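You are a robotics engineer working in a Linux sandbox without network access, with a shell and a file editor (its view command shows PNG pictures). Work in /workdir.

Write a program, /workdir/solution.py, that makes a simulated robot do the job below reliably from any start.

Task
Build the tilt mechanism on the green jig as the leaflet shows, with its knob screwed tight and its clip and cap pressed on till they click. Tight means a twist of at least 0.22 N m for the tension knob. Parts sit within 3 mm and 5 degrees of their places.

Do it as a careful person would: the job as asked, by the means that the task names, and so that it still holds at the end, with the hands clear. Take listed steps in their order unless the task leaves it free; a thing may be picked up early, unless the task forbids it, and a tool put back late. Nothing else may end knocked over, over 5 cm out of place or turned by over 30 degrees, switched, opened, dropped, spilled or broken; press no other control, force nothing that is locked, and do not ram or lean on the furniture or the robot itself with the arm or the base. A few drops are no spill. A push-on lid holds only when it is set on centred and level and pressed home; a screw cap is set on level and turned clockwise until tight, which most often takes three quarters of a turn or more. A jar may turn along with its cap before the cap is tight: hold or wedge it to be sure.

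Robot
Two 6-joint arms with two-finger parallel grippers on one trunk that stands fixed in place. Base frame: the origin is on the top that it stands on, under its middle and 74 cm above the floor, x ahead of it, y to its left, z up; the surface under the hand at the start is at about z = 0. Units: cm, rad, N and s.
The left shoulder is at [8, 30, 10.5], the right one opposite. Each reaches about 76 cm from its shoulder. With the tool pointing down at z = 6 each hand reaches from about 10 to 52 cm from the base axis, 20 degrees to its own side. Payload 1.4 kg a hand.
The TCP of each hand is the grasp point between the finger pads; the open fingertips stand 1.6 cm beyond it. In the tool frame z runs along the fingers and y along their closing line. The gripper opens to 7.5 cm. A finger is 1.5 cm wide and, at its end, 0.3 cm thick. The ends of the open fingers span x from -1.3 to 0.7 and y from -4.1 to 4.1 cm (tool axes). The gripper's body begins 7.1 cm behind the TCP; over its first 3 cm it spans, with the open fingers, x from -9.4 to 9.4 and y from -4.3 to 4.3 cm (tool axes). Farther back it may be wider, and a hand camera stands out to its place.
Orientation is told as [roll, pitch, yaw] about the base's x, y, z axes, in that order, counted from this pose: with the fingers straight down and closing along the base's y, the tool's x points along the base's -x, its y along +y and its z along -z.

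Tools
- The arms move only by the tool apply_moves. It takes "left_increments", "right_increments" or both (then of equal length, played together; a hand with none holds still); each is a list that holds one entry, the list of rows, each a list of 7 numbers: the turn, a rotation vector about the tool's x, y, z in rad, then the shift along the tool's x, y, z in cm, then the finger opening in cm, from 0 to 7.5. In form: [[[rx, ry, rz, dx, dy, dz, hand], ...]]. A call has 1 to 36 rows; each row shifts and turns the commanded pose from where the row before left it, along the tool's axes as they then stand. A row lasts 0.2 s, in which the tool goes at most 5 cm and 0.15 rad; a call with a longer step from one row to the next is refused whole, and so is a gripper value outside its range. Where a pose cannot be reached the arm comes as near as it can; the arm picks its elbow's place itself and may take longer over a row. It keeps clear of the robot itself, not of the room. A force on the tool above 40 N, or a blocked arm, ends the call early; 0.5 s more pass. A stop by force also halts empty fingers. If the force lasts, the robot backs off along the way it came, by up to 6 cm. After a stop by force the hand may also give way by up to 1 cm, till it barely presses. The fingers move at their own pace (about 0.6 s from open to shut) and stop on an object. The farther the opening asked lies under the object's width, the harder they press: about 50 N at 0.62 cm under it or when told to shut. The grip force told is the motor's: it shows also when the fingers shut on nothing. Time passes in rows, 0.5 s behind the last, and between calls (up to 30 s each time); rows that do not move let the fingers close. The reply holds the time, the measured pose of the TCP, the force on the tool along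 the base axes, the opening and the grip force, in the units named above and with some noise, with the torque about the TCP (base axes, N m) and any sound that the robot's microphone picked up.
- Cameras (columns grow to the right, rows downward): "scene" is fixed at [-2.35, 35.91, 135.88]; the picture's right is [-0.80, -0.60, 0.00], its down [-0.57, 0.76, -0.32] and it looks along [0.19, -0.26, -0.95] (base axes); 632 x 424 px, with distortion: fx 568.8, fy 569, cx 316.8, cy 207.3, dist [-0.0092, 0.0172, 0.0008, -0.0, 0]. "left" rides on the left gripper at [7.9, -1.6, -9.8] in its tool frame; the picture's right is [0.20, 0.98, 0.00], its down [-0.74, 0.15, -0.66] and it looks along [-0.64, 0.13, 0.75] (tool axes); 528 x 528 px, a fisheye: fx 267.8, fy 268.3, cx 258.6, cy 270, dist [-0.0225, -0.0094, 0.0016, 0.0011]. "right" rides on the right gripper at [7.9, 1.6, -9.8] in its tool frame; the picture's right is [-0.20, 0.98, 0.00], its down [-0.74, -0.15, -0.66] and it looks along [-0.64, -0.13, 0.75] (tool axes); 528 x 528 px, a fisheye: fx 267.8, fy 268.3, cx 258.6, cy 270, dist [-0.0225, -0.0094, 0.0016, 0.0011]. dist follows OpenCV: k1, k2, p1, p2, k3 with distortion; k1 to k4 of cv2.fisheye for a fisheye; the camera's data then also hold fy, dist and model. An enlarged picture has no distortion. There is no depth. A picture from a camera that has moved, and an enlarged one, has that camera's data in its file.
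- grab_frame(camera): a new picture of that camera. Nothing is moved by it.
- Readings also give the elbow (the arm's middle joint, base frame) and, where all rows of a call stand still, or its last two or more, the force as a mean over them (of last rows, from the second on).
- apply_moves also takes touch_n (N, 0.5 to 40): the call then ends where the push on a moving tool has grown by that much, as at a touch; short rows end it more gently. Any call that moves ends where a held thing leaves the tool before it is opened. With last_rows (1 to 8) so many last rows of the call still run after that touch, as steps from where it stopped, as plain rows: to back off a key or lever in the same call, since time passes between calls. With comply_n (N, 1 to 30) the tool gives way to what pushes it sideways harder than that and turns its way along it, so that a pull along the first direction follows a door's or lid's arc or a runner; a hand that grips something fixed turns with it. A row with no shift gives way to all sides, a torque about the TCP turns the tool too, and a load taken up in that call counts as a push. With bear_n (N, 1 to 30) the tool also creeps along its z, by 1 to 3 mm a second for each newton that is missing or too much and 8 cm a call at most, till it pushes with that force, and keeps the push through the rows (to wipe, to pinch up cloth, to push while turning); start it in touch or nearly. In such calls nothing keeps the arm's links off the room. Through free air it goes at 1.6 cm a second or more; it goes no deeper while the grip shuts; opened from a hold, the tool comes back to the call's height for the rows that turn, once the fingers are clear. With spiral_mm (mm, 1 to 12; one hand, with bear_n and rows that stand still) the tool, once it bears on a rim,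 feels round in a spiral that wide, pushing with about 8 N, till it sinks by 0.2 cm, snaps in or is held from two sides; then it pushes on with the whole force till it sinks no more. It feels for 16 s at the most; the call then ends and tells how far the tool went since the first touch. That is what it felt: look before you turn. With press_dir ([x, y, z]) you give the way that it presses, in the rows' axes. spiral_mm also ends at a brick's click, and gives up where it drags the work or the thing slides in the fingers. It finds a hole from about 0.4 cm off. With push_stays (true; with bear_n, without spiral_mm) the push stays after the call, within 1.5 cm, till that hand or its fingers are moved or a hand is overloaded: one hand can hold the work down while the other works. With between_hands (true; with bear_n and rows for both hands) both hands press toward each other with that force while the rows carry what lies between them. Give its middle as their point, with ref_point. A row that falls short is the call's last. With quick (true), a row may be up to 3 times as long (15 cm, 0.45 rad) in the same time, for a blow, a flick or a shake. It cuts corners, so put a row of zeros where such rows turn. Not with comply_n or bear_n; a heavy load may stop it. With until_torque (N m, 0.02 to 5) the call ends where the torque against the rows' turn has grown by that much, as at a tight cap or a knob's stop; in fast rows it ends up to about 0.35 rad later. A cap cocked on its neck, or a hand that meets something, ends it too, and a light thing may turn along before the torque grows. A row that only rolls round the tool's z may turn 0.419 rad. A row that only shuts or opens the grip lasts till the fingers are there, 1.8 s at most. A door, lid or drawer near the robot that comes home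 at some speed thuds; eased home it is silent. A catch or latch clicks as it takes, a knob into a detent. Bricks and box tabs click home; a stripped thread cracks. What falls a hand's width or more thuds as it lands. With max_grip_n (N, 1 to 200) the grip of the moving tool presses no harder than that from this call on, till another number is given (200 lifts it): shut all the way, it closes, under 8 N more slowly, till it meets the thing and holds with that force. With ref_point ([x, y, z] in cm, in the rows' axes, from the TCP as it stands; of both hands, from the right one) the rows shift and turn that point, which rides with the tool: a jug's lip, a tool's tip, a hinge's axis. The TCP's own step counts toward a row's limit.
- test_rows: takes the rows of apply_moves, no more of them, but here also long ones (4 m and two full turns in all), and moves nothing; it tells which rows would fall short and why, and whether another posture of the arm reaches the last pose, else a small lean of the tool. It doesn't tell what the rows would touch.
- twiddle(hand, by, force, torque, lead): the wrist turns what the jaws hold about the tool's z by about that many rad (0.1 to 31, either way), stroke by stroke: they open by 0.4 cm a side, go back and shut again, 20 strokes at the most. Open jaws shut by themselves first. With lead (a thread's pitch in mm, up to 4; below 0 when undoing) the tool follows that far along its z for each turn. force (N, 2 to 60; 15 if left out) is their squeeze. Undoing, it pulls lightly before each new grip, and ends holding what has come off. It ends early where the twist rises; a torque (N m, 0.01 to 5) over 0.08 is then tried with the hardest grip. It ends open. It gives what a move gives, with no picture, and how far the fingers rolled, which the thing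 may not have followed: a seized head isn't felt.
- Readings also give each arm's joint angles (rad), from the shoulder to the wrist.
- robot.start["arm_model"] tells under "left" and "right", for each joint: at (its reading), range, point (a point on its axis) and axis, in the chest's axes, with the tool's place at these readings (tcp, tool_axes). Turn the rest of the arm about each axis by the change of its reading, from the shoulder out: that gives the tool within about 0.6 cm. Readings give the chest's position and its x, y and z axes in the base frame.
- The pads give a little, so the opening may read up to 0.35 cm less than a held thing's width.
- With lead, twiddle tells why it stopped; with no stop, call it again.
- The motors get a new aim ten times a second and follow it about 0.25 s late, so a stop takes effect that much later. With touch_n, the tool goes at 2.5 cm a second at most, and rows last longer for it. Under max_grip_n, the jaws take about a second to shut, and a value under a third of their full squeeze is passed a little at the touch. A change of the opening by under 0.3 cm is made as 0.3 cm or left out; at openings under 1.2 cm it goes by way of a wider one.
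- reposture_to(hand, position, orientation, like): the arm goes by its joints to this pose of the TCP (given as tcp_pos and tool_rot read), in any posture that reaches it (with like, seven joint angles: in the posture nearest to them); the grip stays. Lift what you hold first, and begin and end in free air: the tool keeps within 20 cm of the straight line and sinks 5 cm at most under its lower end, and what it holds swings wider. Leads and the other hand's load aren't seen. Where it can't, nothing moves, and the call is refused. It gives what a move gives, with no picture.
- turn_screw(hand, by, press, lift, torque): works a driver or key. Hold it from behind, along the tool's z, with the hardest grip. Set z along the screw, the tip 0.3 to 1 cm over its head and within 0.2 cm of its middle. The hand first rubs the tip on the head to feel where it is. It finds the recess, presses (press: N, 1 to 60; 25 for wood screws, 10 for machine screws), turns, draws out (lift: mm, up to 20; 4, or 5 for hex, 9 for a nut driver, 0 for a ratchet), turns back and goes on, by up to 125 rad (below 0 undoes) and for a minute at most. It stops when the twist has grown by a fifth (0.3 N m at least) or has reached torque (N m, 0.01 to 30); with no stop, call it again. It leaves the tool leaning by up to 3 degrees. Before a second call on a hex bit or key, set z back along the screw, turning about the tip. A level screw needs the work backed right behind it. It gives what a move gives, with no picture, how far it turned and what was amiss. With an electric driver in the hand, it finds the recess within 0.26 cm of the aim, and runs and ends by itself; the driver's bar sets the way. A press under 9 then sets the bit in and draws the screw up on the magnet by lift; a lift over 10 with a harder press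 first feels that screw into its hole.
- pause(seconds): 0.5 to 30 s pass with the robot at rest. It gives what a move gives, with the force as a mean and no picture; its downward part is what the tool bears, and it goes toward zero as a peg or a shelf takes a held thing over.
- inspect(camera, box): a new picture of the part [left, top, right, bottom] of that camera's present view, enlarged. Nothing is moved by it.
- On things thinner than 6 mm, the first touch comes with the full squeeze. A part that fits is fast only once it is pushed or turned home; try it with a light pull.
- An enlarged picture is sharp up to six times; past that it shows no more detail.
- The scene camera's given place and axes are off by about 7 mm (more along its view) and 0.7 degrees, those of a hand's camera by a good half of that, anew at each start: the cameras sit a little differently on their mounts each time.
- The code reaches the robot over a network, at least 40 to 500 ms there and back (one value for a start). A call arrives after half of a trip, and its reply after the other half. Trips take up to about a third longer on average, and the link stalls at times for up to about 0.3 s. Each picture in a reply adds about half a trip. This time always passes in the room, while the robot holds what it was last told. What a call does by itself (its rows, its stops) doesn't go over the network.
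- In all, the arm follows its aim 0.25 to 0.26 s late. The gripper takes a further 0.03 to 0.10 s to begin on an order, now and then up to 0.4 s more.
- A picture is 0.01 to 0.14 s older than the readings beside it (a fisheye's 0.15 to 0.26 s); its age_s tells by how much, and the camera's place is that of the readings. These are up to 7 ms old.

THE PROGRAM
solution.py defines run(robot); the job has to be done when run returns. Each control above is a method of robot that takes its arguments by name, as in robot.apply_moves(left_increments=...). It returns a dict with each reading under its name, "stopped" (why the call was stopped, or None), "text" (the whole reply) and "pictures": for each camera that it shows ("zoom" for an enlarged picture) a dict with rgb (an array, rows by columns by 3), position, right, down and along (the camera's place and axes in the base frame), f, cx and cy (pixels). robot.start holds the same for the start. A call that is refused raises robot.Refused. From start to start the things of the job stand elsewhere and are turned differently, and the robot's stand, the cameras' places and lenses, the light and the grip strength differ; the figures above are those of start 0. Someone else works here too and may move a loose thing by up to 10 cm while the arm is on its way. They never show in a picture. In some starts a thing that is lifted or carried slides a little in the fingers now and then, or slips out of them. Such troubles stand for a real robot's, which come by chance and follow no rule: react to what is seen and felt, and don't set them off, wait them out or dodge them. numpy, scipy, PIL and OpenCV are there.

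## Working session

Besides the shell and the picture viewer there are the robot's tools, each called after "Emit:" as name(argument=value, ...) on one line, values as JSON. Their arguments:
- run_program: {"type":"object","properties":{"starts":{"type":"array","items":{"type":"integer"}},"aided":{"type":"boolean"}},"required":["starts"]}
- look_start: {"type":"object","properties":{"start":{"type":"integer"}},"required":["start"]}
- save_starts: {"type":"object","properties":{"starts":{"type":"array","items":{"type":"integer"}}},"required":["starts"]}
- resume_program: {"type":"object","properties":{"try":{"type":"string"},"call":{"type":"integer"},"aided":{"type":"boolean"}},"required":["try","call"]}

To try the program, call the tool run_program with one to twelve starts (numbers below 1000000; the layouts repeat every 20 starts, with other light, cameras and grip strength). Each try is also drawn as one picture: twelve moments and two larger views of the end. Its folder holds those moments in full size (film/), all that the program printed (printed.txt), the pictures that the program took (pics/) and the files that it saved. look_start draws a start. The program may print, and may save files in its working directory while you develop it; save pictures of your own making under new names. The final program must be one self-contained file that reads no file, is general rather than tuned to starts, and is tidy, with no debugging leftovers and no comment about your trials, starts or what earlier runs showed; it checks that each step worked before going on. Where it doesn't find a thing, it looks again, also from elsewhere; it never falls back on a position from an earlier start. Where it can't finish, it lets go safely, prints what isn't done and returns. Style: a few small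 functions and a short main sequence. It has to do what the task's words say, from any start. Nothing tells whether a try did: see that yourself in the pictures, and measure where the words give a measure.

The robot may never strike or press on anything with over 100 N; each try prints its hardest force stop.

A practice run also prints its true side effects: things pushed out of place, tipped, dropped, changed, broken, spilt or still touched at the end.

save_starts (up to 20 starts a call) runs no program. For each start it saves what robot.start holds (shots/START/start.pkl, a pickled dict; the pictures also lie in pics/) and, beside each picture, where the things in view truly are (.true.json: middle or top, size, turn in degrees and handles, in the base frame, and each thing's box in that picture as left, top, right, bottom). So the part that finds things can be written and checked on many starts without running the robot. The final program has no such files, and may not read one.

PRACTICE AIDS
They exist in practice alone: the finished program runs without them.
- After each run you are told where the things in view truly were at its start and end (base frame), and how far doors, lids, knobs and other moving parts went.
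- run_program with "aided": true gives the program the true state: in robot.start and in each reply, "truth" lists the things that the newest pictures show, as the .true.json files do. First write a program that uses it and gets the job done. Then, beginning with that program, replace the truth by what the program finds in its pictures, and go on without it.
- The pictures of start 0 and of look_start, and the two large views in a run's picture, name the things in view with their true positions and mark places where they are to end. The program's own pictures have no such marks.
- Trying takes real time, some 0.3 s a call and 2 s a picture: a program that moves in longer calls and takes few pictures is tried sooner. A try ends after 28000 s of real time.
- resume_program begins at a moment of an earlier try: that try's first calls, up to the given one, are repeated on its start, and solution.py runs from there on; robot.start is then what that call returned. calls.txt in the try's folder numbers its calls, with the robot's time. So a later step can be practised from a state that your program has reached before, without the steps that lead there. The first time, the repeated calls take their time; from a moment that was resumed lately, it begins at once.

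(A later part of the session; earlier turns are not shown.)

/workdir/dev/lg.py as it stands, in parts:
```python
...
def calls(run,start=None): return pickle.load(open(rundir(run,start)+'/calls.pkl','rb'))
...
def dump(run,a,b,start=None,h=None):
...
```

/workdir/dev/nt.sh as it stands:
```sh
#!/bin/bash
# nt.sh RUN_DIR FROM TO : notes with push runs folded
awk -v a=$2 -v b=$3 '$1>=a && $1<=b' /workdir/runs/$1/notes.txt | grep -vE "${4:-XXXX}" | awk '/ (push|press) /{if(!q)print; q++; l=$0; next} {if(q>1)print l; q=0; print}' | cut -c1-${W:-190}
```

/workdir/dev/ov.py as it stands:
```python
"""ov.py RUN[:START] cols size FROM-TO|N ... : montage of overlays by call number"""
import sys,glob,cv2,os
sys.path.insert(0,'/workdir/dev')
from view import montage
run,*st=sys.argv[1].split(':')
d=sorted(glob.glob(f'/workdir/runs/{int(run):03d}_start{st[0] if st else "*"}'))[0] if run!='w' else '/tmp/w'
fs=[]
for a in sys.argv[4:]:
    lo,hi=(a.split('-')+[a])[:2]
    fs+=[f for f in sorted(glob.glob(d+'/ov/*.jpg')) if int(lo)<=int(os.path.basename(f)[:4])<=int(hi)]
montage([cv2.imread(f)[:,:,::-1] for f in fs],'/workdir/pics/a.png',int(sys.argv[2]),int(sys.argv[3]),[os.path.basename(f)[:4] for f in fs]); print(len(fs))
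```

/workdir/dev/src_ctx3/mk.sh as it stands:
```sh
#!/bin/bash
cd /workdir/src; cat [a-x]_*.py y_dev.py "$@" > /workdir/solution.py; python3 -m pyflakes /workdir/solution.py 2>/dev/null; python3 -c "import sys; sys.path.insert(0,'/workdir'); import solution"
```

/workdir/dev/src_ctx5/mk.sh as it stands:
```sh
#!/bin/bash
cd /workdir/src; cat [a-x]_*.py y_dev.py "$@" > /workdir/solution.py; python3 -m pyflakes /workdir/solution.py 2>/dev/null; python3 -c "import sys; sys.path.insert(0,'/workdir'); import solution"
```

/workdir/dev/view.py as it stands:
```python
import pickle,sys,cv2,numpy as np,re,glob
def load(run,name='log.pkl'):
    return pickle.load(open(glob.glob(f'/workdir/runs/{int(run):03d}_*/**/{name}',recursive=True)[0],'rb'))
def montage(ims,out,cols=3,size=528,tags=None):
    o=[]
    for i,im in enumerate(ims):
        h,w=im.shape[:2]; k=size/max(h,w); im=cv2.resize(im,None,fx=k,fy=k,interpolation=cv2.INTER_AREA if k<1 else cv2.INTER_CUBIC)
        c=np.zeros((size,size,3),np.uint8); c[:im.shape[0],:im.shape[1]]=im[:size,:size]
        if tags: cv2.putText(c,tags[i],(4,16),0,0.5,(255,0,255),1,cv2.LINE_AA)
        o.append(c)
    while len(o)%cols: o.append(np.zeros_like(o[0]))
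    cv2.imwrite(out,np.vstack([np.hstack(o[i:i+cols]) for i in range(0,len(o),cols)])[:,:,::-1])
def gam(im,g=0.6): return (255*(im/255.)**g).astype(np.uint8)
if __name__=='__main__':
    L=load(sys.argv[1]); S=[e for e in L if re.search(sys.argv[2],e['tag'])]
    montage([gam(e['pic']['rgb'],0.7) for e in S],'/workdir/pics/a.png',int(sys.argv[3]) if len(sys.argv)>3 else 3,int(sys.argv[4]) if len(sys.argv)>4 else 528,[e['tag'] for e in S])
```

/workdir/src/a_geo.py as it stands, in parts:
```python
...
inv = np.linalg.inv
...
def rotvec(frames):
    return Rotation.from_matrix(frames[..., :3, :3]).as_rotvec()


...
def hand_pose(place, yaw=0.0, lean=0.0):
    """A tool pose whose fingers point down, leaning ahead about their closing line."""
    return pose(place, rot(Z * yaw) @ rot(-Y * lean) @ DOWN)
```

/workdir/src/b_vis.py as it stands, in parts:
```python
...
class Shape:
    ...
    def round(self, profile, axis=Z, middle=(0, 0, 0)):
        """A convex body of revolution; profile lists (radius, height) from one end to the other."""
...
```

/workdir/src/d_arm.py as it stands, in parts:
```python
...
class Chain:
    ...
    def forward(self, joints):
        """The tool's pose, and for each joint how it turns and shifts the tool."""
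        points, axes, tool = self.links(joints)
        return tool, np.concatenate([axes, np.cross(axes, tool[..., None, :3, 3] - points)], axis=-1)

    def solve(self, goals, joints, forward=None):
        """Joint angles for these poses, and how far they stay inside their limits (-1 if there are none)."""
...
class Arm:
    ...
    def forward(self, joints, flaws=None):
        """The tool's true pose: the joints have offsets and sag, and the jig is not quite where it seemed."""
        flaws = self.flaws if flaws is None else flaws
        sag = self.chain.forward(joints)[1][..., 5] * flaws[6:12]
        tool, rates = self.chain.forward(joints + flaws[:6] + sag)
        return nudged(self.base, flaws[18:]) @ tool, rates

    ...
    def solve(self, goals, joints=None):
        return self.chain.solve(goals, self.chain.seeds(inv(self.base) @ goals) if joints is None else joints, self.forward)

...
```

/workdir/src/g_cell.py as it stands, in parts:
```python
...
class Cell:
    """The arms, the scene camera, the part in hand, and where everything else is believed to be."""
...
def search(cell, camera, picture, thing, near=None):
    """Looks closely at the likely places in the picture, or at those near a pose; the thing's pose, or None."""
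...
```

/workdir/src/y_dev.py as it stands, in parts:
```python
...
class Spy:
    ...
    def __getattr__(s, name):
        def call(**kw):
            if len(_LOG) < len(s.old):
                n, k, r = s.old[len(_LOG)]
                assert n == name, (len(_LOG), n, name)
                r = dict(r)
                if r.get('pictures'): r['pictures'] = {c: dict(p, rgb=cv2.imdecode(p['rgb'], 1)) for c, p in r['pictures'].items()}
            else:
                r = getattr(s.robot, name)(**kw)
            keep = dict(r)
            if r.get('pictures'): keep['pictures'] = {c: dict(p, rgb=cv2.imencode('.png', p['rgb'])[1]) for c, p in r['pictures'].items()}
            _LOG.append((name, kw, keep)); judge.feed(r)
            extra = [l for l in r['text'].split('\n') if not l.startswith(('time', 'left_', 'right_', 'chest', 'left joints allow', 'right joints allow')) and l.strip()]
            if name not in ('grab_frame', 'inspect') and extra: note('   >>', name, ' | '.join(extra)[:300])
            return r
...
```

```bash
cd /workdir; awk '$1>=212 && $1<=259' runs/023_start123/notes.txt | grep push | cut -c1-120; cd dev; python3 ov.py 23:123 3 420 199 212 263
```

```text
 212    push 9.94 lag 0.00 off [0.47 -0.02 -0.18 -0.08 0.10 9.94] [-0.70 -0.20 -5.50] 3.77
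 213    push 9.84 lag 0.05 off [-0.06 0.08 -0.01 0.02 0.07 9.83] [5.30 -1.90 -0.30] 3.77
 214    push 9.67 lag 0.08 off [-0.06 0.08 -0.18 0.03 0.04 9.67] [2.00 -0.80 -2.90] 3.77
 215    push 9.43 lag 0.03 off [-0.06 0.08 -0.18 -0.06 -0.00 9.44] [6.10 -1.60 0.10] 3.77
 216    push 9.36 lag 0.15 off [-0.10 -0.07 -0.19 0.00 -0.06 9.36] [4.80 -1.20 0.30] 3.77
 217    push 9.17 lag 0.31 off [-0.35 -0.10 -0.18 -0.07 -0.07 9.17] [3.40 1.00 3.90] 3.77
 218    push 8.91 lag 0.30 off [-0.30 -0.19 -0.13 -0.06 0.01 8.91] [4.40 1.80 4.00] 3.77
 219    push 8.64 lag 0.29 off [-0.25 -0.04 -0.07 -0.03 0.08 8.64] [-0.60 2.50 0.00] 3.77
 220    push 8.38 lag 0.32 off [-0.07 -0.11 0.01 0.01 0.20 8.38] [2.90 1.30 2.70] 3.77
 221    push 8.07 lag 0.26 off [0.08 -0.26 0.22 0.11 0.27 8.07] [4.50 2.30 3.80] 3.77
 222    push 7.68 lag 0.22 off [0.42 -0.35 0.23 0.17 0.35 7.68] [4.80 1.50 2.80] 3.77
 223    push 7.35 lag 0.22 off [0.42 -0.35 0.35 0.23 0.41 7.35] [4.00 1.70 2.90] 3.77
 224    push 7.05 lag 0.27 off [0.53 -0.53 0.45 0.28 0.47 7.05] [1.00 4.20 0.90] 3.74
 225    push 6.78 lag 0.28 off [0.53 -0.52 0.50 0.31 0.50 6.78] [3.70 2.40 2.20] 3.74
 226    push 6.51 lag 0.27 off [0.51 -0.71 0.52 0.37 0.54 6.50] [3.80 2.60 2.90] 3.74
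 227    push 6.17 lag 0.23 off [0.62 -0.89 0.62 0.49 0.56 6.16] [2.10 3.60 2.40] 3.74
 228    push 5.90 lag 0.30 off [0.71 -1.01 0.70 0.60 0.60 5.90] [2.50 4.30 0.70] 3.74
 229    push 5.66 lag 0.33 off [0.76 -1.10 0.63 0.66 0.57 5.66] [1.80 2.30 2.20] 3.74
 230    push 5.27 lag 0.16 off [0.76 -0.98 0.70 0.61 0.55 5.27] [-0.30 3.10 -0.90] 3.74
 231    push 5.02 lag 0.20 off [0.19 -0.73 0.33 0.41 0.32 5.02] [1.40 1.10 0.50] 3.71
 232    push 4.66 lag 0.15 off [-0.05 -0.57 0.15 0.27 0.15 4.66] [0.30 0.00 -1.50] 3.65
 233    push 4.40 lag 0.28 off [-0.14 -0.63 0.15 0.30 0.09 4.40] [2.40 2.30 3.00] 3.65
 234    push 4.23 lag 0.37 off [-0.19 -0.66 0.09 0.31 0.07 4.23] [1.80 2.20 3.10] 3.65
 235    push 4.03 lag 0.30 off [-0.39 -0.66 0.10 0.34 0.03 4.02] [4.00 1.50 2.90] 3.65
 236    push 3.88 lag 0.39 off [-0.49 -0.72 0.04 0.33 -0.01 3.88] [3.30 1.80 2.90] 3.65
 237    push 3.81 lag 0.47 off [-0.54 -0.63 0.05 0.34 -0.03 3.81] [2.30 1.80 3.20] 3.65
 238    push 3.64 lag 0.28 off [-0.68 -0.30 -0.07 0.18 -0.07 3.64] [3.70 1.50 1.40] 3.65
 239    push 3.51 lag 0.41 off [-0.73 -0.33 -0.19 0.17 -0.11 3.51] [3.50 2.30 2.80] 3.65
 245    push 3.10 lag 0.00 off [0.32 0.15 0.10 0.28 0.17 3.10] [3.80 0.70 1.50] 3.65
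 246    push 2.93 lag 0.31 off [0.22 0.09 0.10 0.31 0.12 2.93] [1.50 2.50 2.30] 3.65
 247    push 2.68 lag 0.28 off [0.12 0.15 0.05 0.25 0.10 2.68] [1.50 0.20 1.80] 3.65
 248    push 2.29 lag 0.17 off [0.18 0.36 0.09 0.12 0.17 2.29] [4.50 -2.00 0.30] 3.65
 249    push 2.09 lag 0.30 off [-0.07 0.44 0.09 0.05 0.27 2.09] [3.80 1.10 6.80] 3.65
 250    push 1.98 lag 0.44 off [-0.06 0.32 0.03 0.03 0.32 1.98] [0.80 2.80 10.60] 3.65
 251    push 1.83 lag 0.35 off [0.28 0.23 -0.24 0.05 0.47 1.83] [1.20 2.90 8.40] 3.65
 252    push 1.80 lag 0.53 off [0.28 -0.00 -0.13 0.05 0.46 1.80] [1.00 4.70 10.80] 3.65
 253    push 1.68 lag 0.45 off [0.61 -0.10 -0.00 0.09 0.54 1.68] [-5.90 4.90 8.00] 3.65
 254    push 1.68 lag 0.44 off [0.55 -0.31 -0.21 0.11 0.55 1.68] [-6.10 6.10 6.00] 3.65
 255    push 1.68 lag 0.42 off [0.44 -0.26 0.14 0.22 0.52 1.67] [-4.70 5.10 8.00] 3.65
 256    push 1.63 lag 0.43 off [0.80 -0.40 -0.04 0.22 0.56 1.62] [1.60 2.20 8.80] 3.65
 257    push 1.56 lag 0.38 off [0.94 -0.61 0.20 0.34 0.64 1.55] [-7.20 3.60 5.30] 3.65
 258    push 1.52 lag 0.54 off [0.98 -0.46 0.15 0.34 0.64 1.52] [-5.00 2.90 8.30] 3.65
3
```

View /workdir/pics/a.png

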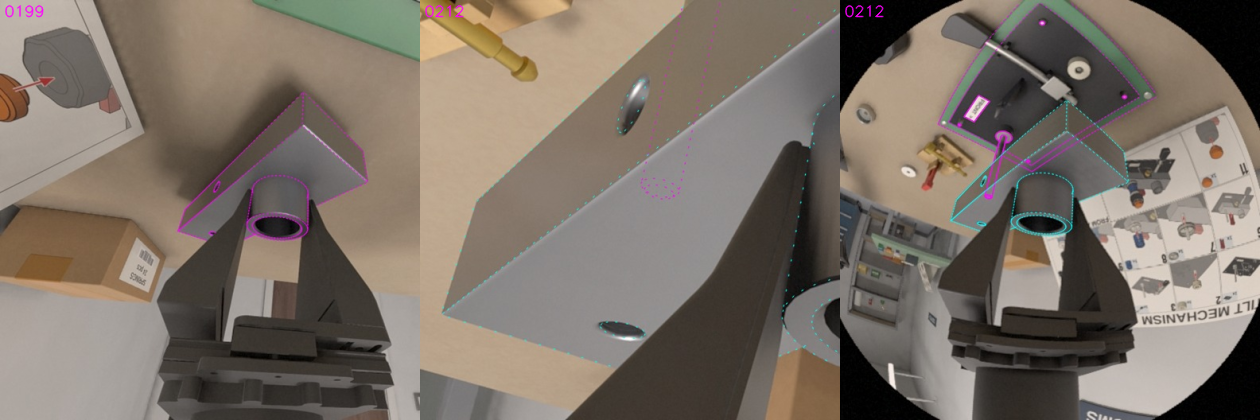

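```bash
cd /workdir; cat > dev/est.py <<'E'
import sys,re,glob,collections,numpy as np
R=collections.defaultdict(list)
for d in sorted(sum((glob.glob(f'/workdir/runs/{a}*') for a in sys.argv[1:]),[])):
    part=None; last=None; arm=''; seen=set()
    for l in open(d+'/notes.txt'):
        m=re.search(r'plan (.*?) \d+\.\d+ (left|right)',l)
        if m: arm=m[2][0]
        m=re.search(r'PECK (.*) \[',l)
        if m: part=m[1]
        m=re.search(r'est-true \[(.*?)\]',l)
        if m: last=np.array(m[1].split(),float)
        if ' push ' in l and last is not None:
            if part not in seen: R[part].append((d[-3:]+arm,last)); seen.add(part)
            last=None
for k,v in R.items():
    a=np.array([x[1] for x in v]); print(f'{k:15s} med',np.median(a,0).round(2),'mad',(1.5*np.median(abs(a-np.median(a,0)),0)).round(2),' '.join(f"{n}:{e[0]*100:.0f},{e[1]*100:.0f},{e[2]*100:.0f}" for n,e in v[:10]))
E
python3 dev/est.py 023; cat > dev/pushes.py <<'E'
import sys,re,glob
want=sys.argv[1]
for d in sorted(sum((glob.glob(f'/workdir/runs/{a}*') for a in sys.argv[2:]),[])):
    seq=[]; part=''; est=''; plan=''
    def flush():
        global seq
        if seq and want in part:
            i=max(range(len(seq)),key=lambda i:(seq[i][1]>MOUTH[part]-.05,i)) if seq[0][1]>MOUTH[part] else 0
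            print(d[-3:],plan,seq[0][0],f'{seq[0][1]:.1f}->{seq[-1][1]:.2f}','at mouth',','.join(seq[i][3]),'end',','.join(seq[-1][3]),'e-t',est,'lag',' '.join(f'{s[2]*10:.0f}' for s in seq[:24]))
        seq=[]
    MOUTH={'rubber stop':1.1,'height lever':1.4,'rocker housing':9.3,'pivot pin':8.25,'pin clip':4,'spring cup':6.72,'tension spring':6.42,'thrust disc':2.42,'tension knob':1.52,'knob cap':.8}
    for l in open(d+'/notes.txt'):
        m=re.match(r'\s*(\d+)\s+push (\S+) lag (\S+) off \[(.*?)\]',l)
        if m: o=m[4].split(); seq.append((m[1],float(m[2]),float(m[3]),[f'{float(v)*100:.0f}' for v in (o[3:5] if 'pin' not in part[-3:] else o[4:6])])); continue
        if '>>' in l: continue
        flush()
        m=re.search(r'PECK (.*) \[',l)
        if m: part=m[1]
        m=re.search(r'est-true \[(.*?)\]',l)
        if m: est=','.join(f'{float(v)*100:.0f}' for v in m[1].split())
        m=re.search(r'plan (.*?) (\d+\.\d+) (left|right)',l)
        if m: plan=m[3][0]+m[2]
    flush()
E
python3 dev/pushes.py lever 023; python3 dev/pushes.py housing 023_start12[012467]
```

```text
rubber stop     med [ 0.07 -0.02 -0.12] mad [0.05 0.04 0.05] 120l:7,-6,-14 121l:3,-3,-11 122l:10,1,-15 123l:7,1,-7 124l:14,-8,-17 125l:4,0,-5 126l:6,-4,-9 127l:18,-2,-12
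height lever    med [ 0.08  0.06 -0.16] mad [0.07 0.02 0.05] 120l:8,11,-19 121l:8,5,-19 122l:13,8,-13 123l:0,6,-11 124l:13,1,-22 125l:16,6,-20 126l:-5,6,-6 127l:9,2,-14
rocker housing  med [-0.07  0.04  0.09] mad [0.06 0.03 0.06] 120l:-5,-2,10 121l:-2,6,9 122l:-7,4,5 123l:-11,10,11 124r:1,3,4 126l:-10,5,13 127l:-11,-1,2
pivot pin       med [-0.34  0.02  0.01] mad [0.02 0.04 0.04] 120r:-37,1,2 121l:-34,5,3 122r:-34,-1,-6 124r:-38,3,-6 126r:-30,0,5 127r:-35,6,-0
pin clip        med [0.11 0.   0.  ] mad [0.01 0.02 0.04] 120r:17,3,-5 121l:11,0,1 122l:11,0,3 124r:12,2,-14 127r:7,-1,0
spring cup      med [ 0.01 -0.02  0.01] mad [0.04 0.01 0.06] 120r:2,-3,4 121l:1,-2,-4 122l:5,-3,-3 124r:-4,-1,5 127r:-2,-2,1
tension spring  med [ 0.03  0.   -0.1 ] mad [0.09 0.04 0.06] 120r:2,0,9 121r:10,-3,-14 122l:3,-6,-10 124r:-5,0,-13 127r:9,4,1
thrust disc     med [-0.02  0.02  0.02] mad [0.03 0.03 0.03] 120r:-4,2,0 121l:-2,-5,8 122r:2,-3,7 124r:-3,4,1 127r:2,3,2
tension knob    med [ 0.18  0.17 -0.12] mad [0.03 0.03 0.02] 120r:16,15,-12 121r:16,24,-12 122r:23,23,-9 124r:19,17,-9 127r:18,16,-13
knob cap        med [0.09 0.1  0.06] mad [0.04 0.03 0.08] 120r:9,4,1 121l:-3,14,13 122l:9,8,6 124l:-7,10,19 127r:12,11,3
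120 l1.55 173 2.1->0.02 at mouth -4,-9 end -4,-2 e-t 8,11,-19 lag 0 0 1 2 1 3 5 -1 -1
121 l1.18 188 2.1->1.08 at mouth -5,1 end -11,-5 e-t 8,5,-19 lag 2 2 1 1 1 4 5 5 5
121 l1.18 201 2.2->1.06 at mouth -17,-0 end -21,-1 e-t 14,5,-15 lag 0 0 1 1 1 1 3 4 5 5
121 l1.18 219 2.1->1.04 at mouth 17,10 end 17,4 e-t 9,5,-23 lag 0 2 1 1 1 3 5 5 5
121 l1.18 236 2.1->1.04 at mouth -1,-22 end -0,-12 e-t 14,6,-13 lag 0 0 -0 -0 -0 3 5 5 5
121 l1.18 254 2.1->-0.14 at mouth -3,19 end 1,9 e-t 10,7,-18 lag 0 1 1 1 1 1 1 2 1
122 l1.48 188 2.2->1.11 at mouth 4,2 end -15,1 e-t 13,8,-13 lag 1 1 1 2 -0 4 5 5 5
122 l1.48 201 2.2->1.09 at mouth -27,-10 end -21,-3 e-t 8,11,-16 lag 0 1 1 2 1 2 3 5 5 5
122 l1.48 220 2.1->-0.05 at mouth 22,-1 end 9,-1 e-t 10,9,-8 lag 0 -0 1 1 1 1 0 1
123 l2.19 163 2.1->-0.03 at mouth 3,-2 end 5,2 e-t 0,6,-11 lag 0 1 1 2 2 2 1 1 2
124 l1.31 170 2.0->1.09 at mouth -14,-2 end -10,-1 e-t 13,1,-22 lag 1 2 2 -2 2 5 5 5
124 l1.31 182 2.2->1.07 at mouth -26,-1 end -26,-2 e-t 11,8,-24 lag 0 -0 -1 -2 0 4 4 4
124 l1.31 199 2.1->1.06 at mouth 22,3 end 21,-5 e-t 12,11,-20 lag 2 1 1 1 2 4 4 4
124 l1.31 215 2.1->1.06 at mouth 6,-19 end -0,-16 e-t 17,7,-19 lag 0 0 1 -0 1 4 5 5
124 l1.31 227 2.2->1.09 at mouth -5,20 end -19,10 e-t 14,8,-17 lag 0 1 2 1 0 2 5 5 5
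124 l1.31 244 2.2->1.06 at mouth -16,-5 end -19,-18 e-t 18,8,-22 lag 1 1 0 -1 2 4 4 4
124 l1.31 256 2.1->1.08 at mouth -16,11 end -21,18 e-t 11,9,-20 lag 0 0 0 1 2 2 5 5 5
124 l1.31 269 2.2->1.05 at mouth 15,-14 end 24,-18 e-t 12,10,-16 lag 0 0 2 1 1 1 3 5 5 5
124 l1.31 283 2.1->0.05 at mouth 18,22 end 17,9 e-t 15,8,-21 lag 0 1 1 1 2 2 1 3 3
125 l1.19 166 2.1->0.07 at mouth -5,-2 end 13,6 e-t 16,6,-20 lag 1 -0 0 1 1 2 2 1
126 l1.61 162 2.0->0.07 at mouth -1,6 end -1,4 e-t -5,6,-6 lag 0 1 1 1 1 1 1 2
127 l1.60 172 2.2->-0.22 at mouth -3,2 end -3,1 e-t 9,2,-14 lag 0 -0 1 -2 -1 0 1 2
120 l0.78 242 9.9->9.30 at mouth 45,-52 end 45,-52 e-t -5,-2,10 lag 0 1 1 1 4 4 5 5
120 l0.78 263 9.8->3.28 at mouth -7,16 end -13,7 e-t -15,1,4 lag 0 0 1 1 1 0 0 1 1 1 1 2 1 1 2 2 0 2
120 l0.78 283 3.3->0.01 at mouth -11,12 end -6,15 e-t -15,1,4 lag 0 0 0 1 0 2 1 2 4
121 l0.73 302 10.1->3.35 at mouth -8,-1 end -13,-0 e-t -2,6,9 lag 0 -0 0 -0 1 0 -1 -0 1 0 -1 -1 -0 -0 -0 -1 -0
121 l0.73 321 3.4->0.05 at mouth -3,9 end -2,10 e-t -2,6,9 lag 0 1 1 1 2 2 1 2 2 3
122 l0.82 267 9.9->9.16 at mouth 5,1 end 17,-57 e-t -7,4,5 lag 0 1 -0 0 3 4 4 4 5
122 l0.82 286 9.8->3.34 at mouth -16,15 end -21,-4 e-t -8,8,10 lag 0 -1 0 1 1 -2 -1 -0 -1 -1 -1 -0 -2 -2 -2 0
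122 l0.82 304 3.3->-0.03 at mouth -5,5 end -7,2 e-t -8,8,10 lag 0 -1 -0 -1 1 1 1 1 3
124 r1.10 389 9.9->9.34 at mouth 40,-37 end 40,-37 e-t 1,3,4 lag 0 -1 -2 2 5 5 5
124 r1.10 408 9.8->3.33 at mouth -15,15 end -17,12 e-t -8,4,4 lag 0 1 1 1 0 1 0 0 -0 -0 -0 1 1 2 2 2 3 4
124 r1.10 429 3.4->0.03 at mouth 2,6 end -1,3 e-t -8,4,4 lag 0 0 1 0 1 1 0 1
126 l1.05 239 10.0->3.40 at mouth -7,1 end -12,-1 e-t -10,5,13 lag 0 -0 -0 -0 0 -1 -1 -1 -1 -2 -0 -1 1 -2 -1 0
126 l1.05 257 3.4->-0.00 at mouth -4,10 end -4,8 e-t -10,5,13 lag 0 -0 1 2 2 1 2 2 2 3
127 l0.64 220 10.2->3.34 at mouth -2,7 end -12,8 e-t -11,-1,2 lag 0 -0 0 -2 -2 -3 -2 -2 -2 -2 -2 -2 -2 -3 -3 -3
127 l0.64 238 3.2->0.08 at mouth -4,7 end -7,12 e-t -11,-1,2 lag 0 0 1 0 1 2 1 2 3
```

```bash
cd /workdir; grep -E "CHECKPOINT|TROUBLE|>>" runs/023_start124/notes.txt | cut -c1-170; dev/nt.sh 023_start124 300 380 " jig "
```

```text
  88 CHECKPOINT rubber stop
 106 CHECKPOINT rubber stop held
 134 CHECKPOINT height lever
 158 CHECKPOINT height lever held
 303 CHECKPOINT rocker housing
 321 CHECKPOINT rocker housing held
 322    >> apply_moves stopped in row 13 (right hand): the held thing left the tool; the commanded pose is now the measured one
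 322 TROUBLE the rocker housing isn't between the fingers
 377 CHECKPOINT rocker housing held
 450 CHECKPOINT pivot pin
 465 CHECKPOINT pivot pin held
 511 CHECKPOINT pin clip
 527 CHECKPOINT pin clip held
 551    >> apply_moves heard: snap
 560 CHECKPOINT spring cup
 574 CHECKPOINT spring cup held
 612 CHECKPOINT tension spring
 627 CHECKPOINT tension spring held
 628    >> apply_moves stopped in row 5 (right hand): the held thing left the tool; the commanded pose is now the measured one
 628 TROUBLE the tension spring isn't between the fingers
 649 CHECKPOINT tension spring held
 683 CHECKPOINT thrust disc
 699 CHECKPOINT thrust disc held
 730 CHECKPOINT tension knob
 746 CHECKPOINT tension knob held
 851    >> apply_moves stopped in row 8 (right hand): the torque grew by the amount asked; the commanded pose is now the measured one
 862 CHECKPOINT knob cap
 881 CHECKPOINT knob cap held
 913    >> apply_moves heard: snap
 936    >> apply_moves stops so far: 1, the hardest at 42 N | stopped in row 1 (left hand): the force on the tool passed its limit at 42 N (the readings are from after th
 937    >> apply_moves stops so far: 1, the hardest at 42 N
 938    >> apply_moves stops so far: 1, the hardest at 42 N
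 939    >> apply_moves stops so far: 1, the hardest at 42 N
 940    >> apply_moves stops so far: 1, the hardest at 42 N
 941    >> apply_moves stops so far: 1, the hardest at 42 N
 942    >> apply_moves stops so far: 1, the hardest at 42 N
 943    >> apply_moves stops so far: 1, the hardest at 42 N
 944    >> apply_moves stops so far: 1, the hardest at 42 N
 945    >> apply_moves stops so far: 1, the hardest at 42 N
 946    >> apply_moves stops so far: 1, the hardest at 42 N
 947    >> apply_moves stops so far: 1, the hardest at 42 N
 948    >> apply_moves stops so far: 1, the hardest at 42 N
 949    >> apply_moves stops so far: 1, the hardest at 42 N
 950    >> apply_moves stops so far: 1, the hardest at 42 N
 951    >> apply_moves stops so far: 1, the hardest at 42 N
 952    >> apply_moves stops so far: 1, the hardest at 42 N
 953    >> apply_moves stops so far: 1, the hardest at 42 N
 954    >> apply_moves stops so far: 1, the hardest at 42 N
 955    >> apply_moves stops so far: 1, the hardest at 42 N
 956    >> apply_moves stops so far: 1, the hardest at 42 N
 957    >> apply_moves stops so far: 1, the hardest at 42 N
 958    >> apply_moves stops so far: 1, the hardest at 42 N
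 959    >> apply_moves stops so far: 1, the hardest at 42 N
 960    >> apply_moves stops so far: 1, the hardest at 42 N
 961    >> apply_moves stops so far: 2, the hardest at 43 N | stopped in row 1 (left hand): the force on the tool passed its limit at 43 N (the readings are from after th
 962    >> apply_moves stops so far: 2, the hardest at 43 N
 963    >> apply_moves stops so far: 2, the hardest at 43 N
 964    >> apply_moves stops so far: 2, the hardest at 43 N
 965    >> apply_moves stops so far: 2, the hardest at 43 N
 966    >> apply_moves stops so far: 2, the hardest at 43 N
 967    >> apply_moves stops so far: 2, the hardest at 43 N
 968    >> apply_moves stops so far: 2, the hardest at 43 N
 969    >> apply_moves stops so far: 2, the hardest at 43 N
 970    >> apply_moves stops so far: 2, the hardest at 43 N
 971    >> apply_moves stops so far: 2, the hardest at 43 N
 972    >> apply_moves stops so far: 2, the hardest at 43 N
 973    >> apply_moves stops so far: 2, the hardest at 43 N
 974    >> apply_moves stops so far: 2, the hardest at 43 N
 975    >> apply_moves stops so far: 2, the hardest at 43 N
 976    >> apply_moves stops so far: 2, the hardest at 43 N
 977    >> apply_moves stops so far: 2, the hardest at 43 N
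 978    >> apply_moves stops so far: 2, the hardest at 43 N
 979    >> apply_moves stops so far: 2, the hardest at 43 N
 980    >> apply_moves stops so far: 2, the hardest at 43 N
 981    >> apply_moves stops so far: 2, the hardest at 43 N
 982    >> apply_moves stops so far: 2, the hardest at 43 N
 983    >> apply_moves stops so far: 2, the hardest at 43 N
 984    >> apply_moves stops so far: 2, the hardest at 43 N
 985    >> apply_moves stops so far: 2, the hardest at 43 N
 986    >> apply_moves stops so far: 3, the hardest at 43 N | stopped in row 1 (left hand): the force on the tool passed its limit at 43 N (the readings are from after th
 987    >> apply_moves stops so far: 3, the hardest at 43 N
 988    >> apply_moves stops so far: 3, the hardest at 43 N
 989    >> apply_moves stops so far: 3, the hardest at 43 N
 989 TROUBLE the knob cap doesn't click
 990    >> apply_moves stops so far: 3, the hardest at 43 N
 991    >> apply_moves stops so far: 3, the hardest at 43 N
 992    >> apply_moves stops so far: 3, the hardest at 43 N
 993    >> apply_moves stops so far: 3, the hardest at 43 N
 994    >> pause stops so far: 3, the hardest at 43 N
 997    >> apply_moves stops so far: 3, the hardest at 43 N
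 998    >> apply_moves stops so far: 3, the hardest at 43 N
 999    >> pause stops so far: 3, the hardest at 43 N
1001    >> apply_moves stops so far: 3, the hardest at 43 N
1002    >> apply_moves stops so far: 3, the hardest at 43 N
1003    >> apply_moves stops so far: 3, the hardest at 43 N
1004    >> apply_moves stops so far: 3, the hardest at 43 N
1005    >> apply_moves stops so far: 3, the hardest at 43 N
1006    >> pause stops so far: 3, the hardest at 43 N
1007    >> apply_moves heard: pop | stops so far: 3, the hardest at 43 N
1008    >> pause stops so far: 3, the hardest at 43 N
1009 CHECKPOINT knob cap held
1010    >> apply_moves stops so far: 3, the hardest at 43 N
1011    >> apply_moves stops so far: 3, the hardest at 43 N
1012    >> pause stops so far: 3, the hardest at 43 N
1015    >> apply_moves stops so far: 3, the hardest at 43 N
1016    >> apply_moves stops so far: 3, the hardest at 43 N
1017    >> apply_moves stops so far: 3, the hardest at 43 N
1018    >> pause stops so far: 3, the hardest at 43 N
1021    >> apply_moves stops so far: 3, the hardest at 43 N
1022    >> apply_moves stops so far: 3, the hardest at 43 N
1023    >> apply_moves stops so far: 3, the hardest at 43 N
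1024    >> apply_moves stops so far: 3, the hardest at 43 N
1025    >> apply_moves stops so far: 3, the hardest at 43 N
1026    >> apply_moves stops so far: 3, the hardest at 43 N
1027    >> apply_moves stops so far: 3, the hardest at 43 N
1028    >> apply_moves stops so far: 3, the hardest at 43 N
1029    >> apply_moves heard: snap | stops so far: 3, the hardest at 43 N
1030    >> apply_moves stops so far: 3, the hardest at 43 N
1031    >> pause stops so far: 3, the hardest at 43 N
1034    >> apply_moves stops so far: 3, the hardest at 43 N
1035    >> apply_moves stops so far: 3, the hardest at 43 N
1036    >> apply_moves stops so far: 3, the hardest at 43 N
1037    >> pause stops so far: 3, the hardest at 43 N
1039    >> apply_moves stops so far: 3, the hardest at 43 N
 303 sight height lever 0.66 157.00 [0.00 0.05 -0.15 -0.00 -0.13 -0.02] 1.25
 303 CONFIRM height lever 0.66 [0.00 0.05 -0.15 -0.00 -0.13 -0.02] TRUE [-5.40 4.10 2.00] yaw -90.0 tilt 0
 303 CHECKPOINT rocker housing
 303 plan rocker housing 1.43 right 3.73 2.13 0.55 [0.00 -6.20 2.80] [0.00 0.00 0.00]
 310 examine rocker housing right 0.79 302.52 [-3.94 25.25 0.28] 32.12 RIGHT 0.33 0.1
 310 hover [0.06 0.07 0.35 0.10 0.16 0.24]
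 313 sight rocker housing 0.74 282.21 [0.04 -0.11 0.05 -0.21 0.14 -0.03] 0.26
 318 grip 3.76 58.00 [1.60 3.50 2.90] [1.75 -10.14 4.07]
 321    refit 0.82 309.94 [-0.11 -0.20 -0.05 0.05 0.00 0.05] slid 0.82 308.84 [-0.16 -0.23 -0.08 0.05 -0.00 0.05] 
 321 CHECKPOINT rocker housing held
 322    >> apply_moves stopped in row 13 (right hand): the held thing left the tool; the commanded pose is now the measured one
 322 TROUBLE the rocker housing isn't between the fingers
 326 guess rocker housing 0.73 [0.18 15.35 0.00]
 327 examine rocker housing scene 0.49 181.33 [0.05 15.64 0.02] 6.37 RIGHT 0.26 0.4
 327 plan rocker housing 1.10 right 3.73 1.68 0.55 [0.00 -6.20 2.80] [0.00 0.00 0.00]
 333 examine rocker housing right 0.45 155.57 [0.13 15.02 0.28] 1.78 RIGHT 0.34 -4.2
 333 guess rocker housing 0.25 [0.18 15.35 0.00]
 334 examine rocker housing right 0.45 154.24 [0.13 15.04 0.28] 1.71 RIGHT 0.34 -4.3
 334 guess rocker housing 0.16 [6.37 17.46 0.00]
 335 examine rocker housing right 0.29 101.45 [3.38 15.54 -0.44] 15.30 WRONG 3.52 9.3
 339 guess rocker housing 0.72 [0.18 15.35 0.00]
 340 examine rocker housing scene 0.50 185.60 [0.04 15.65 0.01] 6.40 RIGHT 0.27 0.4
 340 plan rocker housing 1.10 right 3.73 1.68 0.55 [0.00 -6.20 2.80] [0.00 0.00 0.00]
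 346 examine rocker housing right 0.43 149.50 [0.09 15.09 0.33] 1.76 RIGHT 0.41 -4.2
 346 guess rocker housing 0.26 [0.18 15.35 0.00]
 347 examine rocker housing right 0.43 150.28 [0.10 15.13 0.32] 1.84 RIGHT 0.41 -4.2
 347 guess rocker housing 0.16 [6.37 17.46 0.00]
 348 examine rocker housing right 0.28 99.73 [3.26 15.78 -0.41] 16.33 WRONG 3.41 10.3
 352 guess rocker housing 0.72 [0.18 15.35 0.00]
 353 examine rocker housing scene 0.49 184.26 [0.04 15.65 0.01] 6.40 RIGHT 0.27 0.4
 353 plan rocker housing 1.10 right 3.73 1.68 0.55 [0.00 -6.20 2.80] [0.00 0.00 0.00]
 359 examine rocker housing right 0.43 148.91 [0.03 15.15 0.30] 1.92 RIGHT 0.43 -4.1
 359 guess rocker housing 0.26 [0.18 15.35 0.00]
 360 examine rocker housing right 0.45 156.89 [0.04 15.11 0.31] 1.63 RIGHT 0.43 -4.4
 360 guess rocker housing 0.17 [6.37 17.46 0.00]
 361 examine rocker housing right 0.26 89.15 [3.47 15.24 -0.28] 11.76 WRONG 3.50 5.8
 361 hover [-0.17 0.10 -4.76 -0.01 -0.54 0.30]
 364 sight rocker housing 0.39 131.93 [-0.03 0.07 -0.42 -0.10 -0.15 0.09] 0.40
 374 grip 3.74 58.40 [2.40 2.90 5.50] [2.04 -10.11 4.19]
 377    refit 0.38 134.94 [-0.05 0.93 0.13 0.08 0.01 0.01] slid 0.85 296.55 [-1.05 11.14 -2.84 -0.01 -0.04 -0.23] TAKEN
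 377 CHECKPOINT rocker housing held
 378 PECK rocker housing [0.00 0.00 0.00]
```

```bash
cd /workdir; dev/nt.sh 023_start126 180 228 " jig "; echo; dev/nt.sh 023_start126 300 545 " jig |align|refit" | head -50
```

```text
 181 sight height lever 0.77 164.42 [0.00 0.16 0.15 0.22 0.02 -0.14] 0.86
 181 CONFIRM height lever 0.77 [0.00 0.16 0.15 0.22 0.02 -0.14] TRUE [-5.50 4.00 2.00] yaw -90.0 tilt 0
 181 CHECKPOINT rocker housing
 181 plan rocker housing 3.75 left 3.73 -1.32 0.55 [0.00 -6.20 2.80] [0.00 0.00 0.00]
 186 examine rocker housing left 0.73 277.95 [-2.98 26.07 -0.41] 164.39 RIGHT 0.47 0.4
 186 guess rocker housing 0.55 [-3.33 26.65 0.00]
 187 examine rocker housing left 0.73 279.90 [-2.99 26.06 -0.42] 164.47 RIGHT 0.47 0.5
 187 guess rocker housing 0.41 [-9.06 29.44 0.00]
 189 examine rocker housing left 0.34 241.83 [4.19 23.90 -0.53] -15.42 WRONG 5.28 -179.4
 189 hover [-0.06 -0.10 0.11 -0.24 0.04 -0.48]
 192 sight rocker housing 0.72 264.17 [0.06 -0.05 -0.23 0.06 -0.11 0.01] -0.40
 196 grip 3.76 50.20 [3.00 1.90 2.20] [6.10 -8.82 1.59]
 199    refit 0.84 295.74 [0.23 -0.06 0.07 0.04 0.00 -0.02] slid 0.85 297.34 [0.38 -0.05 0.11 0.04 0.01 -0.03] 
 199 CHECKPOINT rocker housing held
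 200    >> apply_moves stopped in row 8 (left hand): the held thing left the tool; the commanded pose is now the measured one
 200 TROUBLE the rocker housing isn't between the fingers
 204 guess rocker housing 0.75 [6.28 18.68 0.00]
 205 examine rocker housing scene 0.88 365.90 [-6.17 18.60 -0.00] 179.72 RIGHT 0.04 -0.3
 205 plan rocker housing 1.04 left 3.73 -1.31 0.45 [0.00 -6.20 2.80] [0.00 0.00 0.00]
 210 examine rocker housing left 0.40 138.44 [-7.83 13.07 0.16] 179.88 WRONG 9.63 -6.1
 210 guess rocker housing 0.47 [2.57 23.17 0.00]
 211 examine rocker housing left 0.73 279.47 [-10.28 21.78 -0.34] -174.35 RIGHT 0.37 -0.4
 211 hover [0.07 0.09 5.93 -4.11 3.19 -0.34]
 211 plan rocker housing 1.05 left 3.73 -1.21 0.45 [0.00 -6.20 2.80] [0.00 0.00 0.00]
 216 examine rocker housing left 0.75 287.00 [-10.30 21.85 -0.26] -174.54 RIGHT 0.30 -0.5
 216 hover [0.01 -0.21 -0.18 -0.02 0.06 0.07]
 219 sight rocker housing 0.74 277.98 [0.03 -0.20 0.16 0.03 -0.10 -0.01] -0.27
 223 grip 3.68 49.70 [0.00 0.10 1.50] [3.85 -9.80 3.25]
 226    refit 0.82 282.30 [0.20 -0.04 0.16 -0.02 0.00 -0.08] slid 0.82 285.50 [0.23 -0.06 0.16 -0.02 0.01 -0.08] 
 226 CHECKPOINT rocker housing held
 227 PECK rocker housing [0.00 0.00 0.00]

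 308    push 8.85 lag 0.28 off [0.03 1.20 -0.30 -8.85 -0.01 -0.12] [0.20 -0.20 -1.80] 1.68
 311    push 8.78 lag 0.42 off [0.58 0.40 -0.35 -8.78 0.09 0.11] [-1.20 -4.20 -0.80] 1.68
 312 PECK pivot pin [0.00 0.04 0.19]
 323    push 8.93 lag 0.37 off [-0.08 0.08 0.12 -8.93 0.16 0.12] [-1.50 -2.30 -1.90] 1.68
 326    push 8.77 lag 0.41 off [0.10 -0.15 0.12 -8.77 0.00 0.32] [-1.00 -4.40 -0.90] 1.68
 327 PECK pivot pin [0.00 -0.04 -0.19]
 337    push 9.00 lag 0.35 off [0.14 0.03 0.12 -9.00 -0.04 -0.32] [-0.70 -2.10 -2.60] 1.68
 380    push 1.31 lag 0.43 off [0.03 0.44 0.10 -1.31 -0.03 -0.22] [-3.30 -6.10 -0.60] 1.68
 381 PECK pivot pin [0.00 -0.04 -0.19]
 390    push 9.04 lag 0.23 off [0.07 0.08 -0.20 -9.04 -0.06 -0.17] [-1.20 -3.80 -1.20] 1.68
 434    press 0.00 0.67 lag 0.54 off [0.00 0.00 0.00 0.00 0.00 0.00] [-5.70 -5.40 -1.60] 1.68
 438 FED pivot pin 0.26 False [0.39 1.17 0.11 -0.26 0.07 -0.07] TRUE [-0.20 -0.40 3.90] yaw -90.0 tilt 90
 443 sight pivot pin 0.69 56.60 [0.00 0.05 -0.16 -0.30 0.22 0.09] 4.13
 443 CONFIRM pivot pin 0.69 [0.00 0.05 -0.16 -0.30 0.22 0.09] TRUE [-0.20 -0.40 3.90] yaw -90.0 tilt 90
 443 CHECKPOINT pin clip
 443 plan pin clip 2.06 right 2.37 0.26 0.55 [3.85 -0.47 1.30] [0.00 0.00 0.00]
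 448 examine pin clip right 0.67 101.94 [-5.86 -22.98 0.81] 12.90 RIGHT 0.35 -1.1
 448 guess pin clip 0.42 [-2.04 -22.30 1.00]
 449 examine pin clip right 0.48 68.92 [-3.59 -21.55 0.87] 102.72 WRONG 2.36 88.7
 449 hover [-0.31 -0.06 -2.15 -0.18 -0.24 -0.18]
 453 sight pin clip 0.59 88.88 [-0.24 -0.03 -1.46 -0.04 -0.09 0.00] 0.81
 458 grip 2.32 49.60 [-3.00 -2.20 0.50] [2.57 0.02 5.46]
 461 CHECKPOINT pin clip held
 461 TROUBLE the right arm can't reach its goal
 475 plan pin clip 2.06 right 2.37 0.20 0.55 [3.85 -0.47 1.30] [0.00 0.00 0.00]
 480 examine pin clip right 0.67 96.15 [-5.84 -23.00 0.75] 11.76 RIGHT 0.33 -1.2
 480 guess pin clip 0.45 [-2.04 -22.63 1.00]
 481 examine pin clip right 0.47 68.43 [-3.49 -21.67 0.80] 99.60 WRONG 2.49 86.6
 481 hover [-0.06 0.02 0.33 0.05 0.06 -0.06]
 484 sight pin clip 0.58 87.24 [0.08 -0.02 -1.14 -0.05 -0.02 0.03] 0.78
 490 grip 2.32 50.30 [-2.30 -1.60 -0.30] [2.59 0.00 5.43]
 493 CHECKPOINT pin clip held
 493 TROUBLE the right arm can't reach its goal
 506 plan pin clip 2.07 right 2.37 0.19 0.55 [3.85 -0.47 1.30] [0.00 0.00 0.00]
 511 examine pin clip right 0.70 106.40 [-5.88 -22.78 0.79] 10.82 RIGHT 0.37 -1.2
 511 guess pin clip 0.45 [-2.04 -22.30 1.00]
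 512 examine pin clip right 0.40 55.88 [-5.31 -21.09 0.93] 99.94 RIGHT 1.46 87.9
 512 hover [-0.06 0.00 0.20 0.01 0.25 0.01]
 515 sight pin clip 0.61 92.23 [0.08 -0.01 -1.21 -0.01 0.01 -0.01] 0.78
 524 grip 2.32 49.60 [0.30 0.50 0.80] [2.61 -0.00 5.49]
 527 CHECKPOINT pin clip held
 527 TROUBLE the right arm can't reach its goal
 542 real time 452.68 cpu 47.80
```

```bash
cd /workdir/dev; python3 ov.py 23:121 3 440 138-143; python3 lg.py 23 143 152 left 121 | cut -c1-200; python3 - <<'E'
from lg import *
st,L=calls(23,121)
last=None
for i,(n,kw,r) in enumerate(L[:180]):
    for t in r.get('truth') or []:
        if t['name']=='height lever' and (t['centre'],t['yaw'],t['tilt'])!=last: last=(t['centre'],t['yaw'],t['tilt']); print(i+1,last)
E
```

```text
3
1 ([46.3, 47.8, 0.7], -12.0, 0)
144 ([47.8, 50.5, 0.7], -11.0, 0)
147 ([47.3, 50.6, 0.7], -10.0, 0)
149 ([46.9, 49.8, 4.2], -10.0, 1)
150 ([8.9, 51.0, 14.7], -6.0, 3)
154 ([8.9, 50.9, 14.7], -6.0, 3)
155 ([8.9, 50.9, 0.7], -7.0, 0)
173 ([8.5, 50.9, 0.7], -4.0, 0)
175 ([8.6, 51.0, 3.0], -4.0, 0)
179 ([36.2, 12.0, 5.1], -90.0, 3)
180 ([36.1, 12.0, 4.8], -90.0, 3)Traceback (most recent call last):
  File "/workdir/dev/lg.py", line 29, in <module>
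    if __name__=='__main__': dump(int(sys.argv[1]),int(sys.argv[2]),int(sys.argv[3]),sys.argv[5] if len(sys.argv)>5 else None,sys.argv[4])
                             ~~~~^^^^^^^^^^^^^^^^^^^^^^^^^^^^^^^^^^^^^^^^^^^^^^^^^^^^^^^^^^^^^^^^^^^^^^^^^^^^^^^^^^^^^^^^^^^^^^^^^^^^^^^^^
  File "/workdir/dev/lg.py", line 8, in dump
    st,L=calls(run,start); prev={k:reading(L[a-1][2],k) for k in('left','right')}
                                   ~~~~~~~^^^^^^^^^^^^^
  File "/workdir/dev/lg.py", line 6, in reading
    def reading(r,h): return pose(r[h+'_tcp_pos'],Rotation.from_euler('xyz',r[h+'_tool_rot']).as_matrix()@DOWN)
                                  ~^^^^^^^^^^^^^^
KeyError: 'left_tcp_pos'
```

View /workdir/pics/a.png

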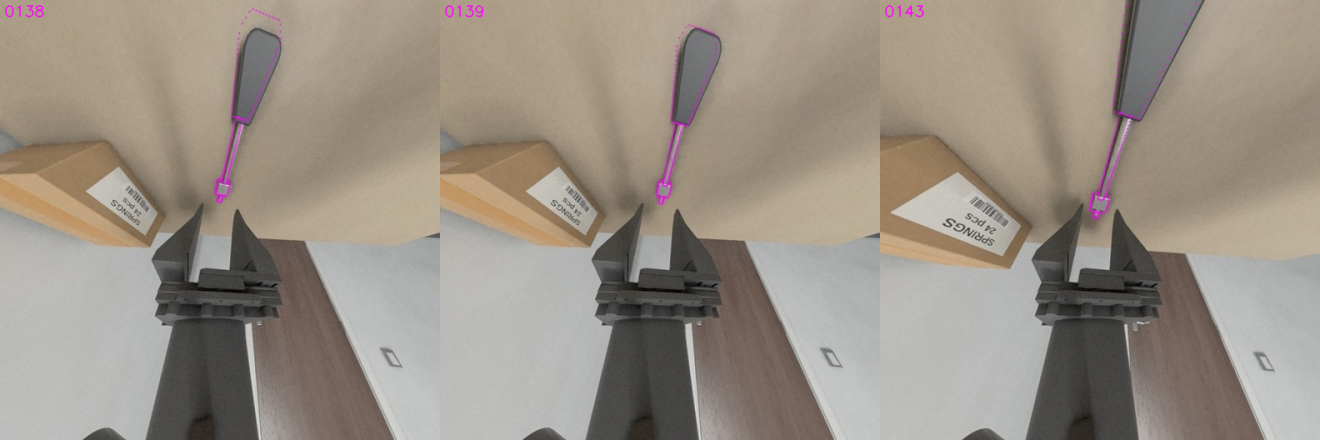

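```bash
cd /workdir/src; cat > z_probe.py <<'E'

def job(robot):
    cell = Cell(robot); rng = np.random.default_rng(1); out = []
    for n in range(700):
        arm = cell.arms[n % 2]
        while True:
            r, b = rng.uniform(9, 30), rng.uniform(-1.9, 1.2) * arm.side
            goal = hand_pose((8 + r * np.cos(b), 30 * arm.side + r * np.sin(b), rng.uniform(2, 14)), b + rng.uniform(-2.6, 2.6), rng.uniform(-0.65, 0.7))
            q, slack = arm.solve(goal)
            if slack > 0.03: break
        mid = q.copy(); mid[1:3] = arm.joints[1:3]
        Q = np.vstack([np.linspace(arm.joints, mid, 9)[1:], np.linspace(mid, q, 29)[1:]])
        T = arm.chain.forward(np.vstack([arm.joints, Q]))[0]; w = float(rng.choice([2.0, 4.0, 6.0, 7.5]))
        rows = [[*rotvec(inv(a) @ c).tolist(), *(inv(a) @ c)[:3, 3].tolist(), w] for a, c in zip(T, T[1:])]
        try: text = robot.test_rows(**{arm.name + "_increments": [rows]})["text"]
        except Exception as e: text = 'REFUSED ' + str(e)
        out.append((arm.side, Q, w, text))
    _pk.dump(out, open('probe.pkl', 'wb'))
E
sed -i "s/'left joints allow', 'right joints allow')) and l.strip()\]/'left joints allow', 'right joints allow', 'stops so far')) and l.strip()]/; s/if name not in ('grab_frame', 'inspect') and extra/if name not in ('grab_frame', 'inspect', 'test_rows') and extra/" y_dev.py; ./mk.sh z_probe.py
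```

```text
(no output)
```

Emit:
run_program(starts=[125], aided=true)

```text
start 125: the program ran to its end; ended at 68 s after 700 calls; force stops 0; side effects: none; picture: runs/024_start125/film.png
truly, at the start (base frame, cm): rubber stop middle [29.2, 19.1, 0.7], turned -41.0 degrees; height lever middle [41.5, 44.1, 0.7], turned -74.0 degrees; rocker housing middle [21.9, 26.5, 2.6], turned 86.0 degrees; pivot pin middle [39.4, -3.9, 2.6], turned -91.0 degrees; spring cup middle [48.3, -10.1, 0.6], turned 8.0 degrees; tension spring middle [27.7, -8.0, 2.0], turned -85.0 degrees; thrust disc middle [28.2, -30.7, 0.5], turned 8.0 degrees; pin clip middle [39.4, -8.7, 3.8], turned -91.0 degrees; tension knob middle [21.9, -2.1, 1.5], turned 91.0 degrees; knob cap middle [43.1, 32.3, 0.9], turned -33.0 degrees; mounting plate middle [41.4, 13.0, 6.6], turned -90.0 degrees; tilt mechanism leaflet middle [63.6, 26.1, 13.3], turned -86.0 degrees; pin rest middle [39.5, -6.3, 1.4], turned -91.0 degrees; stock box middle [68.9, -33.0, 5.0], turned -92.0 degrees; stock box middle [69.9, 60.0, 4.5], turned -87.0 degrees
truly, at the end (base frame, cm): rubber stop middle [29.2, 19.1, 0.7], turned -41.0 degrees; height lever middle [41.5, 44.1, 0.7], turned -74.0 degrees; rocker housing middle [21.9, 26.5, 2.6], turned 86.0 degrees; pivot pin middle [39.4, -3.9, 2.6], turned -91.0 degrees; spring cup middle [48.3, -10.1, 0.6], turned 8.0 degrees; tension spring middle [27.7, -8.0, 2.0], turned -85.0 degrees; thrust disc middle [28.2, -30.7, 0.5], turned 8.0 degrees; pin clip middle [39.4, -8.7, 3.8], turned -91.0 degrees; tension knob middle [21.9, -2.1, 1.5], turned 91.0 degrees; knob cap middle [43.1, 32.3, 0.9], turned -33.0 degrees; mounting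 plate middle [41.4, 13.0, 6.6], turned -90.0 degrees; tilt mechanism leaflet middle [63.6, 26.1, 13.3], turned -86.0 degrees; pin rest middle [39.5, -6.3, 1.4], turned -91.0 degrees; stock box middle [68.9, -33.0, 5.0], turned -92.0 degrees; stock box middle [69.9, 60.0, 4.5], turned -87.0 degrees
```

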